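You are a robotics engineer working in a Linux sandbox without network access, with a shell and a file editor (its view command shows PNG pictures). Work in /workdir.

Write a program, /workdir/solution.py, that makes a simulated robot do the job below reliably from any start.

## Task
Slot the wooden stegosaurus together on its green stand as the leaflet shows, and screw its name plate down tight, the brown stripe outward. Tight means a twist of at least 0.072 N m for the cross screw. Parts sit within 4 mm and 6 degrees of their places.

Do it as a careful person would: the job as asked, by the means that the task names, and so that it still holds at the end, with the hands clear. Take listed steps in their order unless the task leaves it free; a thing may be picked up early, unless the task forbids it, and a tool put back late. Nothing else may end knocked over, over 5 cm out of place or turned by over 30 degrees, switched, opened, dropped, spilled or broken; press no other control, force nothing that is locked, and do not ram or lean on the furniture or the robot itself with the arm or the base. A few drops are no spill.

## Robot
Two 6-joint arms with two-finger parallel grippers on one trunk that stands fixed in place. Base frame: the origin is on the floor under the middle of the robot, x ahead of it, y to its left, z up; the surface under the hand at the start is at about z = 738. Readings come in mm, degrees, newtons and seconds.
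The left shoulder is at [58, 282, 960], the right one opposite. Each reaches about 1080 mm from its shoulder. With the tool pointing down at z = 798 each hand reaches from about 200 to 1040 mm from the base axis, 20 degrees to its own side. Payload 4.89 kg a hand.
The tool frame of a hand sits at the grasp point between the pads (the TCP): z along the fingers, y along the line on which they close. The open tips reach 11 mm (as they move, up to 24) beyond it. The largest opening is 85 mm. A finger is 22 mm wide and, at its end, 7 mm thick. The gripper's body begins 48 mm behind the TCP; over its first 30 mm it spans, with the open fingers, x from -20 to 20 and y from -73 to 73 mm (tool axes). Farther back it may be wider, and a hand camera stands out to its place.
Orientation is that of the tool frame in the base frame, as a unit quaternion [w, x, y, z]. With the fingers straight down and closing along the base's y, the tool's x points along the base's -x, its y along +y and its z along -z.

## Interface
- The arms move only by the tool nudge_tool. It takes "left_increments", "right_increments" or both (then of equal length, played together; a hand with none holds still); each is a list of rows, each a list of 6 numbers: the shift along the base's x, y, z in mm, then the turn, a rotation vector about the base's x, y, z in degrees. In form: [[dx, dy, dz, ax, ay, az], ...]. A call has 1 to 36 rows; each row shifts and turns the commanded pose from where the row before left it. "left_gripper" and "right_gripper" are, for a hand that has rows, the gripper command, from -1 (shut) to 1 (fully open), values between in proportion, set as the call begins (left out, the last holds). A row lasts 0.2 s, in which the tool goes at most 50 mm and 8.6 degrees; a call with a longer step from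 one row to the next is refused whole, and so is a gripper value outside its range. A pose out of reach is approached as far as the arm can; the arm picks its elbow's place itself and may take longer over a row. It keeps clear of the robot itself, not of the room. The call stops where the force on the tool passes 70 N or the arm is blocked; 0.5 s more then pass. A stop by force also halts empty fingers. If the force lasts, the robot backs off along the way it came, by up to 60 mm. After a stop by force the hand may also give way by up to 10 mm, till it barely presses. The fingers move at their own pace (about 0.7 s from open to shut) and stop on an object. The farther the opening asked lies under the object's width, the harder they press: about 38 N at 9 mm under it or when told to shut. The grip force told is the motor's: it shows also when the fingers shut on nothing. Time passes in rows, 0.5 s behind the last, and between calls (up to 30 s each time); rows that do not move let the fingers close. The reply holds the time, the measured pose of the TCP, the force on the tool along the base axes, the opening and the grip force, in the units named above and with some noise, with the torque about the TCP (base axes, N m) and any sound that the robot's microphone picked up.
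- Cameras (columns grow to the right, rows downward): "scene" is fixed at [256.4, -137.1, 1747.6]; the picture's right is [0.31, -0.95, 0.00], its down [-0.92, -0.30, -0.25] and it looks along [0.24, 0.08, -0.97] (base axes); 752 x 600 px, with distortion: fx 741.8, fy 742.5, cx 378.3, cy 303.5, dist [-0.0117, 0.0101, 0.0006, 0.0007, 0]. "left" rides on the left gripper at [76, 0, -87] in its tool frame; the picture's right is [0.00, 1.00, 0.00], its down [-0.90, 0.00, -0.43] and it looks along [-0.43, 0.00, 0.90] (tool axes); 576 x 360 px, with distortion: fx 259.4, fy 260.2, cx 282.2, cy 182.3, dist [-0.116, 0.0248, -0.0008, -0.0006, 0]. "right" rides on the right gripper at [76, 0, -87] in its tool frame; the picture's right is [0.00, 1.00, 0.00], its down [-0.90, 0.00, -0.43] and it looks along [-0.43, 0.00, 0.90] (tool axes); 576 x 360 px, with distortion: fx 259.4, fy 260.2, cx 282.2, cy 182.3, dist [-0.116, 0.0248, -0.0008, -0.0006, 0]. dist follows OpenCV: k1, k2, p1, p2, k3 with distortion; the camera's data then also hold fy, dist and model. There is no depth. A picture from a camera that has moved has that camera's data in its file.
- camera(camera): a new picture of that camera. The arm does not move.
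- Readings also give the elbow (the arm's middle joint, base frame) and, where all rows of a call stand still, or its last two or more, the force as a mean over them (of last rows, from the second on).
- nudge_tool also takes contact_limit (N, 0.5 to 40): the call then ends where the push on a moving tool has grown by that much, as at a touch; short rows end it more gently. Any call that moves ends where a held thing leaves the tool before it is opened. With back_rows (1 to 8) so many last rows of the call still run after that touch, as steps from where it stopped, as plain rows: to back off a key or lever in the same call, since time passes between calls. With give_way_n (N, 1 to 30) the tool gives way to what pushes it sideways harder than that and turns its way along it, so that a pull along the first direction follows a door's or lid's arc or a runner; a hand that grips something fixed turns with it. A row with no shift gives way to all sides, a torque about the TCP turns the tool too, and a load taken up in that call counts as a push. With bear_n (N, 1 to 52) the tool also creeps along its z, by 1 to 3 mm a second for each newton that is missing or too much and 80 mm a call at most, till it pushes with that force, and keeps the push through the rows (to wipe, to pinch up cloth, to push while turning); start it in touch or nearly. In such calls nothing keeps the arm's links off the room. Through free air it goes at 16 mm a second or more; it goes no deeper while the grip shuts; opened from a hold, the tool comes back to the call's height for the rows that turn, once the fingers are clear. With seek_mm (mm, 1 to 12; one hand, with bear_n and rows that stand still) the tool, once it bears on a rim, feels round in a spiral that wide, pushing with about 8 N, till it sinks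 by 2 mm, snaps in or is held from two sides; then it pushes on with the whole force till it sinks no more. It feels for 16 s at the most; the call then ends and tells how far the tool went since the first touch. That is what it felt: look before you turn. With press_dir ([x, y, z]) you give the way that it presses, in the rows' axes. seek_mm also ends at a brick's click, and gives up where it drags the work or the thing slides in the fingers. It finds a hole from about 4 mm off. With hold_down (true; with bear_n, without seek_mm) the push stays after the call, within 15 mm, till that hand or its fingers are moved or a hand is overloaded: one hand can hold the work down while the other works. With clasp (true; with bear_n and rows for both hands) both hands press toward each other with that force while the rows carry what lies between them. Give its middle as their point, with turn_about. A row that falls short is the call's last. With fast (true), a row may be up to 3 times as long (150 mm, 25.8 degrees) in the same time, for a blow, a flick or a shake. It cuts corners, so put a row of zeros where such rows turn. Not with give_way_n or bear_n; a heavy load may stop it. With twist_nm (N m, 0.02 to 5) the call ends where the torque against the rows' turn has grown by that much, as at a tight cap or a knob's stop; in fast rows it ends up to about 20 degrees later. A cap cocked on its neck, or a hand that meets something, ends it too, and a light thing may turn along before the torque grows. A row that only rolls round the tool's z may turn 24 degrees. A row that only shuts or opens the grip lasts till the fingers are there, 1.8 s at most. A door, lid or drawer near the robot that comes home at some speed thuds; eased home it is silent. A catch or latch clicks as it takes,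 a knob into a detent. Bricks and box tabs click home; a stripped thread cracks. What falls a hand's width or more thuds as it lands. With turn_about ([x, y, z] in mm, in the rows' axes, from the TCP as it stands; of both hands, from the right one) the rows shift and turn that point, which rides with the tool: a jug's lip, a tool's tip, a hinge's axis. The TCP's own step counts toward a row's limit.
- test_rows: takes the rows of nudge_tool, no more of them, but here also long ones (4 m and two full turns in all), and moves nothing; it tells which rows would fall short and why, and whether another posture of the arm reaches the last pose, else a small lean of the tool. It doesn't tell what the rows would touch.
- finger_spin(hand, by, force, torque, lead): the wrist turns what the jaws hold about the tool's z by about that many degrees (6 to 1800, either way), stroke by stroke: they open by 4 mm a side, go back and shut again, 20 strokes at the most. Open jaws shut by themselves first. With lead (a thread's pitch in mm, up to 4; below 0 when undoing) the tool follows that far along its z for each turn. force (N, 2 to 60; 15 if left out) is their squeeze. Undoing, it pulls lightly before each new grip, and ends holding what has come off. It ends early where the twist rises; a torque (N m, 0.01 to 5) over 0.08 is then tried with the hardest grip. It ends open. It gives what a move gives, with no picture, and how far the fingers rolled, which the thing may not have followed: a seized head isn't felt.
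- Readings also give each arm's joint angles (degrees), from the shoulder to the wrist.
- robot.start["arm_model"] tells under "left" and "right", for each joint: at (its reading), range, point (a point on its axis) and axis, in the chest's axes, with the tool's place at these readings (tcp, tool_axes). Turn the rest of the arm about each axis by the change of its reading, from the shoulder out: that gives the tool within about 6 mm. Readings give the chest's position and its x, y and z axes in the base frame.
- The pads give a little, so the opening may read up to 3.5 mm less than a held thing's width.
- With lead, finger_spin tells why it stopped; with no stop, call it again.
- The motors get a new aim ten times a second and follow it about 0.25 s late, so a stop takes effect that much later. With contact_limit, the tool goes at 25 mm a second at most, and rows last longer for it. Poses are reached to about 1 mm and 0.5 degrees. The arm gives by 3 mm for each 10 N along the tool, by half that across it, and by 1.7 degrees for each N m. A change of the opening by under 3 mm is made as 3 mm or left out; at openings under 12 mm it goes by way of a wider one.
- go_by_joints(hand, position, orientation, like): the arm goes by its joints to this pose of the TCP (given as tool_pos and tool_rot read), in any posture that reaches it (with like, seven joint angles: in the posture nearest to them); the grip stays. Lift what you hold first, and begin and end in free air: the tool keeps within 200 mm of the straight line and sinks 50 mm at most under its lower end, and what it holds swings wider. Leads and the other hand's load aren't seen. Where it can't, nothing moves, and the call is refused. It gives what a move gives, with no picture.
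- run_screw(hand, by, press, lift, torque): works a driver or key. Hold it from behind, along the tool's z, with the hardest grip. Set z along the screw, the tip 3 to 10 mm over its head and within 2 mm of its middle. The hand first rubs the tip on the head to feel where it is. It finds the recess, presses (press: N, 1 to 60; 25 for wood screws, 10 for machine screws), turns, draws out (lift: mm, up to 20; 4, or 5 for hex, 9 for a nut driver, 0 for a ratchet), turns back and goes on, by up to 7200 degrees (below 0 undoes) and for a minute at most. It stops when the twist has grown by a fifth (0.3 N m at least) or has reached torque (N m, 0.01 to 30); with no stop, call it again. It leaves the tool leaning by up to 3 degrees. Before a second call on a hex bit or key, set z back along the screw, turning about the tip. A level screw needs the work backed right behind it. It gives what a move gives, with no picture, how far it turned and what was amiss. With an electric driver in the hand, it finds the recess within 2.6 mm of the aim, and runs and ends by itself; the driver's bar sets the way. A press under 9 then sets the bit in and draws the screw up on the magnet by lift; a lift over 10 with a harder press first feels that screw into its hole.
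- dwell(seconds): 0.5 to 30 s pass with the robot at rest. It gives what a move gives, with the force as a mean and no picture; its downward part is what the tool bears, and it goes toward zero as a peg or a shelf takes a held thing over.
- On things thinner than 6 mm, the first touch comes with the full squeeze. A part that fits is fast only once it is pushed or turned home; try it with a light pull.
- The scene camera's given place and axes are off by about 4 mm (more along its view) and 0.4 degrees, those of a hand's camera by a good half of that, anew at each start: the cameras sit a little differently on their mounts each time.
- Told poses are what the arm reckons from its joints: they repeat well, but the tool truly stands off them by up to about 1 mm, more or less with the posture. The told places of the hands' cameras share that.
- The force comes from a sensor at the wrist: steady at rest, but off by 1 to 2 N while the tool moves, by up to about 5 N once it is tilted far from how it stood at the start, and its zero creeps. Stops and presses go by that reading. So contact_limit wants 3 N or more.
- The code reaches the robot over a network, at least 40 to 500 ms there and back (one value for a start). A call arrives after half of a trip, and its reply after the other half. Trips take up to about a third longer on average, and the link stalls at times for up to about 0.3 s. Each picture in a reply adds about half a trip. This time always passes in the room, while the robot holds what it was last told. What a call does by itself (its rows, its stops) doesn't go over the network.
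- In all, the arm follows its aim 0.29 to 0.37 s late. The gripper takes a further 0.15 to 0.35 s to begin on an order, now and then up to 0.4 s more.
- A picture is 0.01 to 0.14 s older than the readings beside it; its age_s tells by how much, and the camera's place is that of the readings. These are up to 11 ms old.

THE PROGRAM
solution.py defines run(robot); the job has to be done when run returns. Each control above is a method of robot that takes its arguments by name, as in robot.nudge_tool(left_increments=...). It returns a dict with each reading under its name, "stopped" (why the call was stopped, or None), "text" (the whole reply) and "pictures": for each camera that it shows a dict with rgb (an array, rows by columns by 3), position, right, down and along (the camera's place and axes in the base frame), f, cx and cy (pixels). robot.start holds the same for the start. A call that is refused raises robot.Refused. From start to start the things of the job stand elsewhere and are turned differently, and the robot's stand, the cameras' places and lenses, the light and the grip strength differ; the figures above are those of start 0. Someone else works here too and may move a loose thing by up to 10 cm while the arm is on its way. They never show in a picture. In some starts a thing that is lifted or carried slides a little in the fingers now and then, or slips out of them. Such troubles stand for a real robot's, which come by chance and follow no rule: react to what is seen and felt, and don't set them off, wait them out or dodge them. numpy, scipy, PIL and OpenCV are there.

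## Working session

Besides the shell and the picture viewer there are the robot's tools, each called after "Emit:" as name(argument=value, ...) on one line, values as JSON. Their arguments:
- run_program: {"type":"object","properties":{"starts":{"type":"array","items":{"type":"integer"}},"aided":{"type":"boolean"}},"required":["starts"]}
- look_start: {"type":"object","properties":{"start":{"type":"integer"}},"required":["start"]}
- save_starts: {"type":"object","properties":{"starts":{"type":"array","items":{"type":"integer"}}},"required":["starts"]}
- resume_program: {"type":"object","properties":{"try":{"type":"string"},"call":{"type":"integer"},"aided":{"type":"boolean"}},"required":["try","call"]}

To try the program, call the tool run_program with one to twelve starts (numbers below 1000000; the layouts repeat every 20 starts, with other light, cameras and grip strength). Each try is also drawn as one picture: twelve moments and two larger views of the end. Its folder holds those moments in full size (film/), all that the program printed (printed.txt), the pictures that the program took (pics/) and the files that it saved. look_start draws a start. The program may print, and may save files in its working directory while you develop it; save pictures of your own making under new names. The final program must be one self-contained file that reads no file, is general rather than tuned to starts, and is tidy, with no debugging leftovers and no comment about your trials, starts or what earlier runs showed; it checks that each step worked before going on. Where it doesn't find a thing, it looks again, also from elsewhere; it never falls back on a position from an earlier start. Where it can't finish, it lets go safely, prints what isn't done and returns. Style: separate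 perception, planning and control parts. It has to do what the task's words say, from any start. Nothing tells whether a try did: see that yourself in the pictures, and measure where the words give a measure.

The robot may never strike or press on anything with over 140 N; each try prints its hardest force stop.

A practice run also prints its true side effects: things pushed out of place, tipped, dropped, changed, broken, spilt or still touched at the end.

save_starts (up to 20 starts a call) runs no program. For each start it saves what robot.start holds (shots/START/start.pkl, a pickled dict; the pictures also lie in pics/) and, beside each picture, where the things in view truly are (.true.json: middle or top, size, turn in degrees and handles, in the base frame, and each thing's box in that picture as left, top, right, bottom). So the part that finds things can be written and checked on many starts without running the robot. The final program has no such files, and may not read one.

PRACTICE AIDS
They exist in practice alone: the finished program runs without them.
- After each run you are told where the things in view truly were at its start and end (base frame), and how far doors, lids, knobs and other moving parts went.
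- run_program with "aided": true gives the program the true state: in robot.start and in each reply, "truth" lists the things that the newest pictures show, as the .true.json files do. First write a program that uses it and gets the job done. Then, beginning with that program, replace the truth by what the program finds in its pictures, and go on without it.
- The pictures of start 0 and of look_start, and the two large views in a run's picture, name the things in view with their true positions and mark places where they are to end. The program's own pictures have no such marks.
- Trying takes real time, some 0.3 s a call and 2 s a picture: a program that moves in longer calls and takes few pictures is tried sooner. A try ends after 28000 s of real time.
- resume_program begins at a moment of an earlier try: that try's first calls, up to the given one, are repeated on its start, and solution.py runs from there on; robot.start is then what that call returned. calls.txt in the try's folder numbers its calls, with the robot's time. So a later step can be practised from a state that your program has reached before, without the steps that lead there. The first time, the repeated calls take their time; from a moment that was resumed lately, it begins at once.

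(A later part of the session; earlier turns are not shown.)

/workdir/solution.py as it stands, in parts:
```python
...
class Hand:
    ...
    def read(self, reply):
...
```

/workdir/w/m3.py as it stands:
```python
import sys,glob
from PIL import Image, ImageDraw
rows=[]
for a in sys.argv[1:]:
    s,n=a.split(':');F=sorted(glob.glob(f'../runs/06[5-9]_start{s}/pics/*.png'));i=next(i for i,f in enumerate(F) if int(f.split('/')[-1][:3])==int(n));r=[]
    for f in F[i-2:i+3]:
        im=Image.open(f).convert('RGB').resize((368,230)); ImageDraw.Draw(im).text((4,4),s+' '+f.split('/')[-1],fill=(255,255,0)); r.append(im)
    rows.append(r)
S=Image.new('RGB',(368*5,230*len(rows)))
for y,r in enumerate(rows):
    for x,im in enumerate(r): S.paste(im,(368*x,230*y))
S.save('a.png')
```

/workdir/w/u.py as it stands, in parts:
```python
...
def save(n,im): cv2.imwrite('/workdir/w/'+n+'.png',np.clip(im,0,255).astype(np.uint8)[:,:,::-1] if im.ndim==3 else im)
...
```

View /workdir/w/a.png

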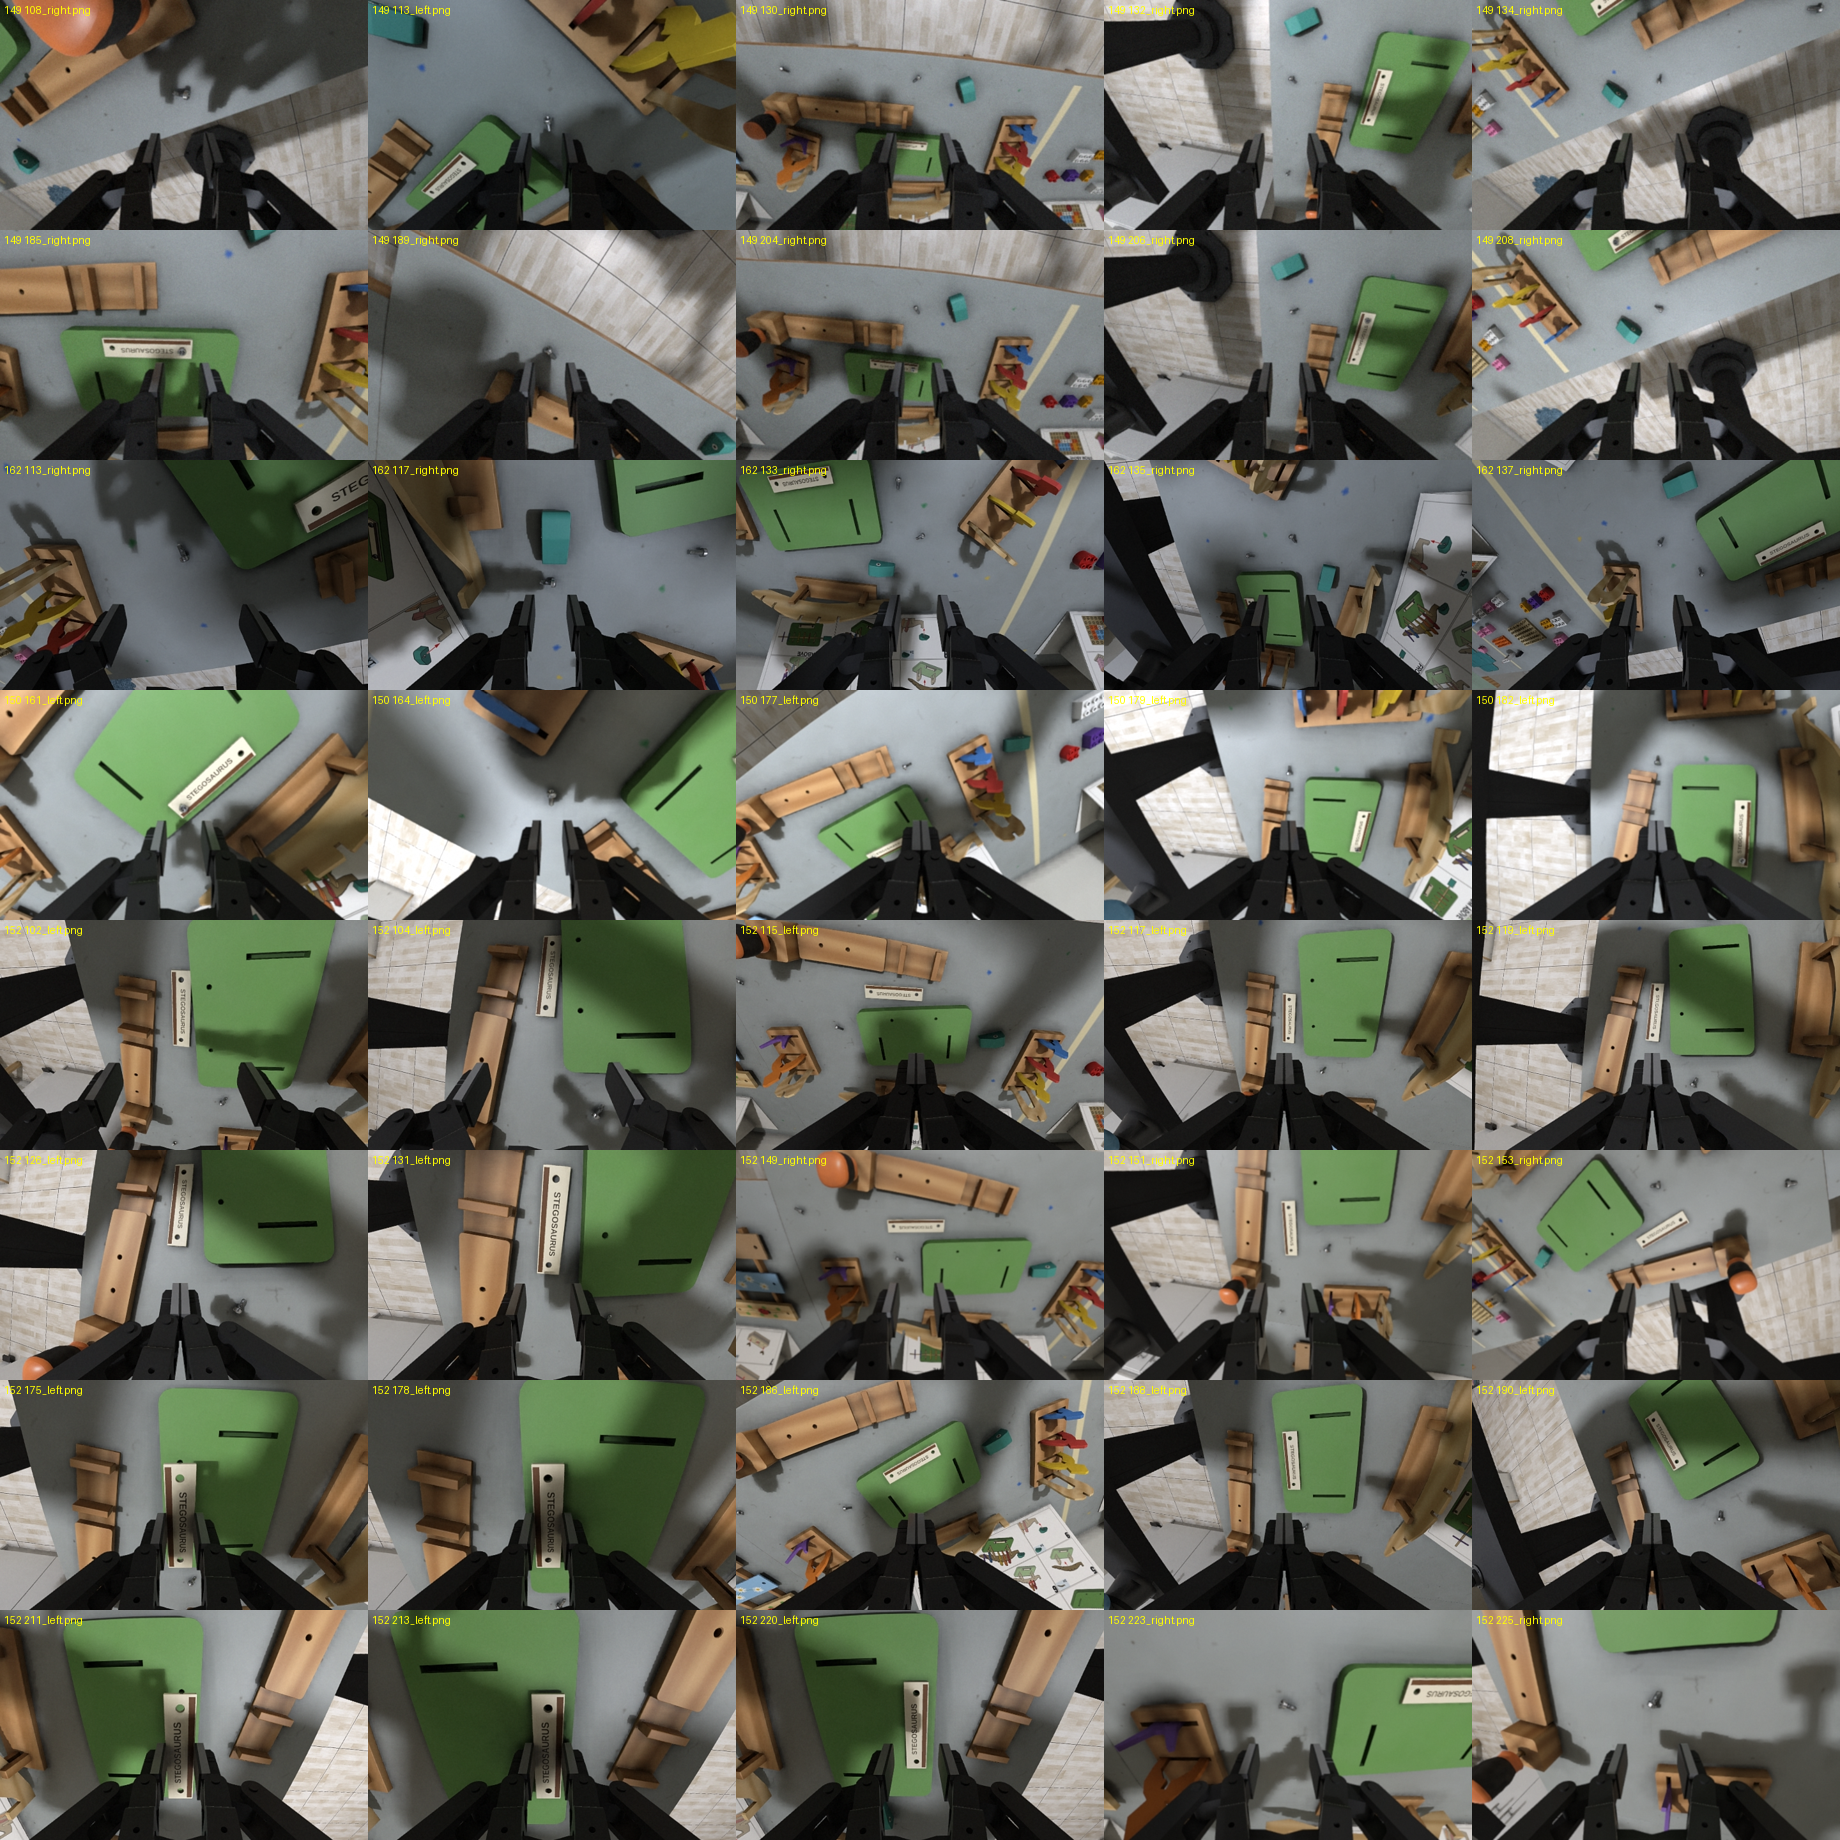

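```bash
cd /workdir; md5sum solution.py w/final_064.py; cd w; python m3.py 155:361 155:649 155:678 153:283 157:183 157:446 144:444 148:92; ls -la a.png
```

```text
61aadb7930ba2eba1d18b4b8b2c1baa2  solution.py
61aadb7930ba2eba1d18b4b8b2c1baa2  w/final_064.py
-rw-r--r-- 1 agent agent 4839130 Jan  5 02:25 a.png
```

View /workdir/w/a.png

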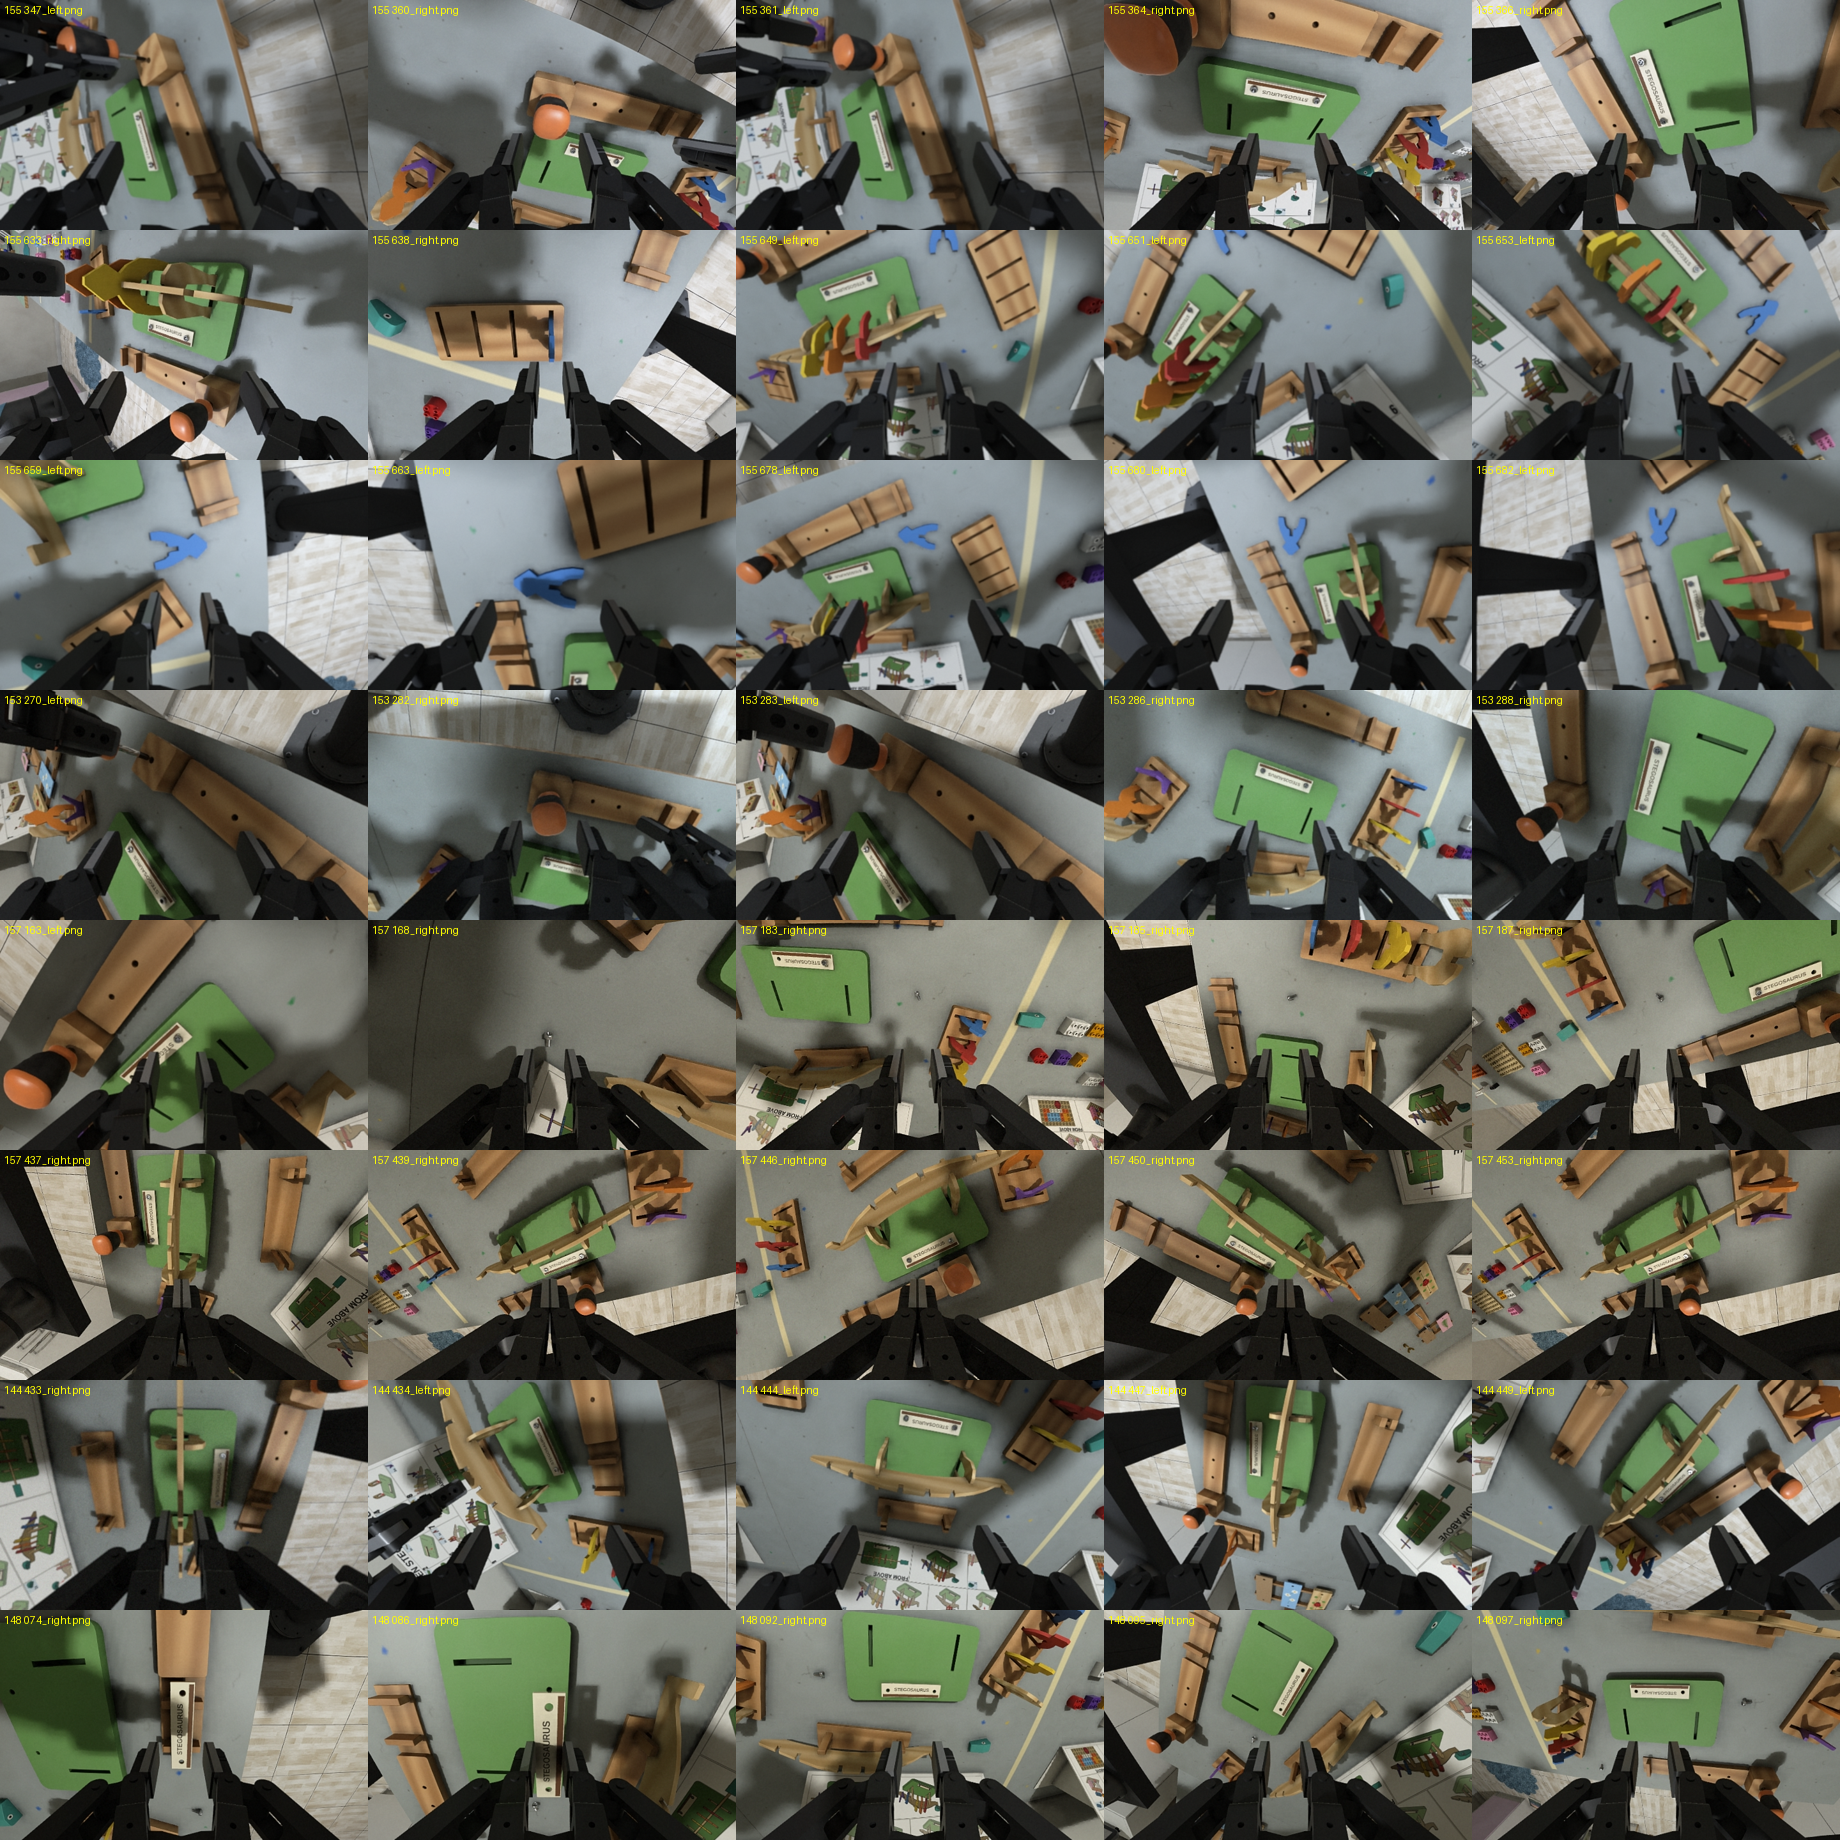

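```bash
cd /workdir/w; cat m3.py; ls /workdir; ls -t /workdir/tries 2>/dev/null | head -15; ls *.py | head -100
```

```text
import sys,glob
from PIL import Image, ImageDraw
rows=[]
for a in sys.argv[1:]:
    s,n=a.split(':');F=sorted(glob.glob(f'../runs/06[5-9]_start{s}/pics/*.png'));i=next(i for i,f in enumerate(F) if int(f.split('/')[-1][:3])==int(n));r=[]
    for f in F[i-2:i+3]:
        im=Image.open(f).convert('RGB').resize((368,230)); ImageDraw.Draw(im).text((4,4),s+' '+f.split('/')[-1],fill=(255,255,0)); r.append(im)
    rows.append(r)
S=Image.new('RGB',(368*5,230*len(rows)))
for y,r in enumerate(rows):
    for x,im in enumerate(r): S.paste(im,(368*x,230*y))
S.save('a.png')
pics
runs
shots
solution.py
start0
w
base.py
chk.py
dev.py
e1.py
e2.py
ed.py
exp_base.py
fin.py
final_058.py
final_063.py
final_064.py
lib.py
m.py
m2.py
m3.py
opt.py
srch.py
t1.py
t10.py
t11.py
t12.py
t13.py
t14.py
t15.py
t16.py
t17.py
t18.py
t19.py
t2.py
t20.py
t21.py
t22.py
t23.py
t24.py
t3.py
t30.py
t31.py
t32.py
t33.py
t34.py
t35.py
t36.py
t37.py
t38.py
t39.py
t4.py
t40.py
t41.py
t42.py
t43.py
t44.py
t45.py
t46.py
t47.py
t48.py
t49.py
t5.py
t50.py
t51.py
t52.py
t53.py
t54.py
t55.py
t56.py
t57.py
t58.py
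t59.py
t6.py
t60.py
t61.py
t62.py
t63.py
t64.py
t65.py
t66.py
t67.py
t68.py
t69.py
t7.py
t70.py
t71.py
t72.py
t73.py
t74.py
t75.py
t76.py
t77.py
t78.py
t79.py
t8.py
t80.py
t81.py
t82.py
t83.py
t9.py
tr.py
u.py
unused.py
v.py
x1.py
```

```bash
cd /workdir/runs; ls -d 06[5-9]_*; for a in 155:638:650 155:663:679 157:164:184; do IFS=: read s x y <<<$a; d=$(ls -d 06[5-9]_start$s); echo "== $d"; awk -v x=$x -v y=$y '{n=$1+0; if(n>=x&&n<=y) print substr($0,1,260)}' $d/calls.txt; done; for d in 06[5-9]_*; do echo "$d: $(cat $d/printed.txt 2>/dev/null| tr '\n' '|' | cut -c1-400)"; done
```

```text
065_start143
065_start144
065_start147
065_start148
065_start149
065_start162
066_start150
066_start151
066_start152
066_start153
066_start155
066_start157
== 066_start155
638 1878.2 s camera
639 1879.9 s nudge_tool
640 1882.6 s nudge_tool
641 1884.8 s nudge_tool
642 1885.7 s nudge_tool
643 1887.2 s nudge_tool
644 1888.5 s nudge_tool
645 1890.4 s nudge_tool
646 1891.9 s nudge_tool
647 1894.3 s nudge_tool
648 1896.0 s nudge_tool
649 1902.1 s nudge_tool
650 1902.2 s camera
== 066_start155
663 1933.6 s nudge_tool
664 1933.8 s camera
665 1933.9 s camera
666 1936.2 s dwell
667 1936.3 s camera
668 1938.3 s nudge_tool
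669 1941.3 s nudge_tool
670 1945.0 s nudge_tool
671 1948.3 s nudge_tool
672 1950.3 s nudge_tool
673 1950.4 s camera
674 1952.3 s nudge_tool
675 1954.1 s nudge_tool
676 1959.3 s nudge_tool
677 1959.4 s camera
678 1962.0 s nudge_tool
679 1963.9 s nudge_tool
== 066_start157
164 491.6 s camera
165 493.4 s nudge_tool
166 496.3 s nudge_tool
167 498.0 s nudge_tool
168 499.1 s nudge_tool
169 500.7 s nudge_tool
170 503.1 s nudge_tool
171 504.7 s nudge_tool
172 507.9 s nudge_tool
173 509.3 s nudge_tool
174 513.1 s nudge_tool
175 513.3 s camera
176 513.6 s camera
177 515.5 s nudge_tool
178 518.6 s nudge_tool
179 520.2 s nudge_tool
180 521.7 s nudge_tool
181 523.8 s nudge_tool
182 528.0 s nudge_tool
183 532.0 s nudge_tool
184 532.2 s camera
065_start143: All done.|
065_start144: All done.|
065_start147: All done.|
065_start148: All done.|
065_start149: All done.|
065_start162: All done.|
066_start150: All done.|
066_start151: All done.|
066_start152: All done.|
066_start153: All done.|
066_start155: All done.|
066_start157: All done.|
```

```bash
cd /workdir; ls runs | tail -50; ls runs/06[5-9]_start148; ls runs/06[5-9]_start148/pics | head -30; python -c "import ast;ast.parse(open('solution.py').read());print('ok')"; grep -n "open(\|imwrite\|\.save(\|truth" solution.py | head
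```

```text
052_start67
052_start69
052_start74
053_start120
053_start121
053_start122
053_start123
053_start124
053_start91
054_start64
054_start66
054_start67
054_start70
054_start72
054_start77
055_start70
056_start70
057_start70
058_start125
058_start126
058_start127
058_start128
058_start129
058_start130
060_start126
061_start126
062_start131
062_start132
062_start133
062_start134
062_start135
062_start136
063_start137
063_start138
063_start139
063_start140
063_start141
063_start142
065_start143
065_start144
065_start147
065_start148
065_start149
065_start162
066_start150
066_start151
066_start152
066_start153
066_start155
066_start157
calls.txt
film
film.png
pics
printed.txt
solution.py
000_left.json
000_left.png
000_right.json
000_right.png
000_scene.json
000_scene.png
006_left.json
006_left.png
009_left.json
009_left.png
011_left.json
011_left.png
014_left.json
014_left.png
016_left.json
016_left.png
018_left.json
018_left.png
029_left.json
029_left.png
032_left.json
032_left.png
034_left.json
034_left.png
036_left.json
036_left.png
040_right.json
040_right.png
043_right.json
043_right.png
ok
1570:        def in_the_open(pose):
1576:        first, last = in_the_open(self.hand.pose), in_the_open(goal)
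```

```bash
cd /workdir/w; python - <<'E'
import glob
from PIL import Image, ImageDraw
rows=[]
for s,lo,hi in (('155',659,700),('157',163,200),('148',0,45)):
    F=[f for f in sorted(glob.glob(f'../runs/06[5-9]_start{s}/pics/*.png')) if lo<=int(f.split('/')[-1][:3])<=hi]
    print(s,[f.split('/')[-1] for f in F])
    r=[]
    for f in F[:10]:
        im=Image.open(f).convert('RGB').resize((368,230)); ImageDraw.Draw(im).text((4,4),s+' '+f.split('/')[-1],fill=(255,255,0)); r.append(im)
    rows+= [r[:5],r[5:]]
S=Image.new('RGB',(368*5,230*len(rows)))
for y,r in enumerate(rows):
    for x,im in enumerate(r): S.paste(im,(368*x,230*y))
S.save('b.png')
E
```

```text
155 ['659_left.png', '663_left.png', '678_left.png', '680_left.png', '682_left.png', '684_left.png', '686_left.png', '688_left.png', '691_left.png']
157 ['163_left.png', '168_right.png', '183_right.png', '185_right.png', '187_right.png', '190_right.png', '192_right.png', '194_right.png', '199_left.png']
148 ['000_left.png', '000_right.png', '000_scene.png', '006_left.png', '009_left.png', '011_left.png', '014_left.png', '016_left.png', '018_left.png', '029_left.png', '032_left.png', '034_left.png', '036_left.png', '040_right.png', '043_right.png', '045_right.png']
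```

View /workdir/w/b.png

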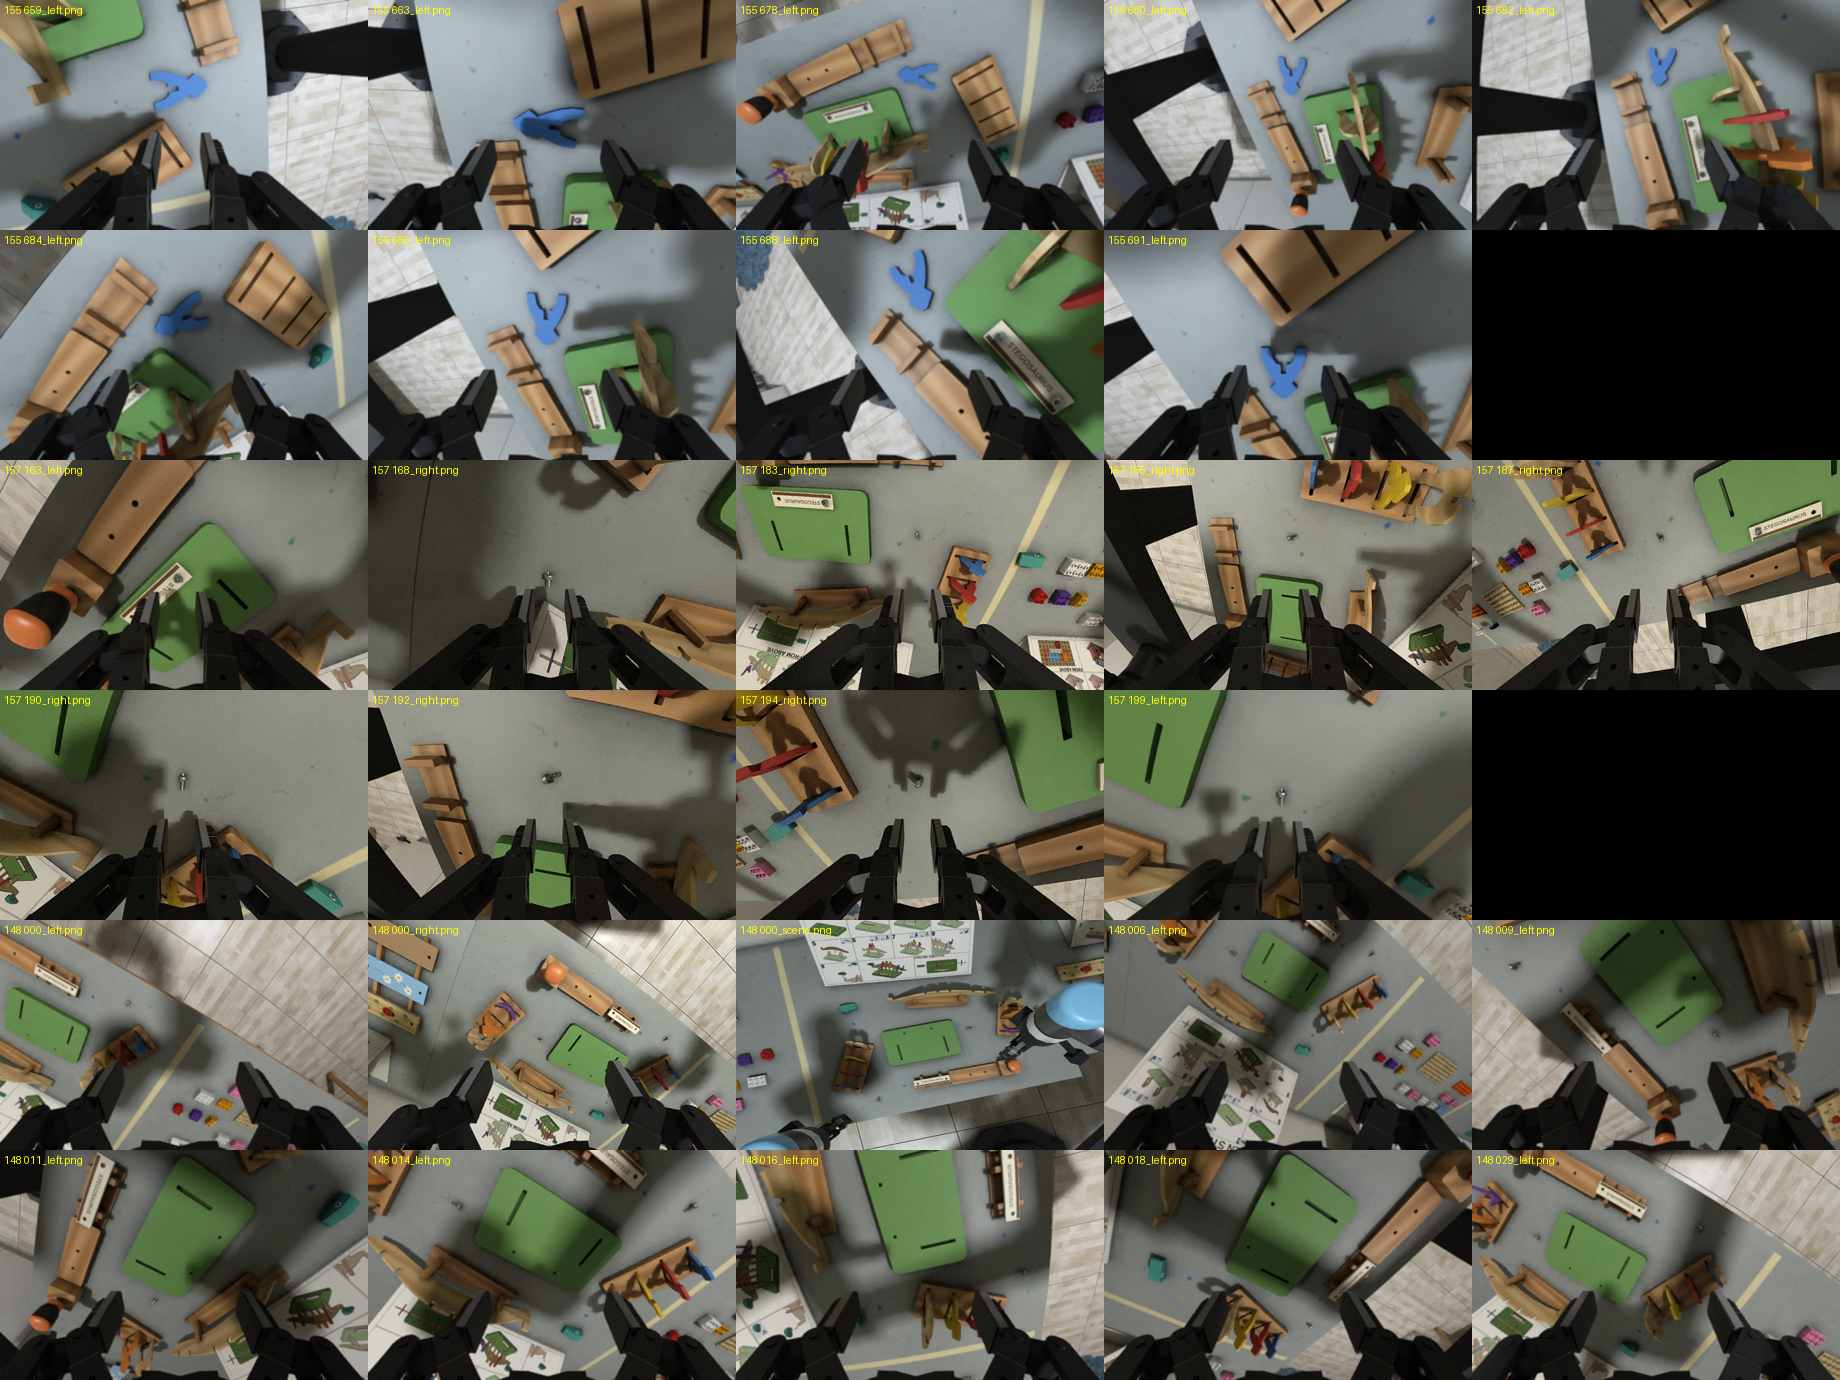

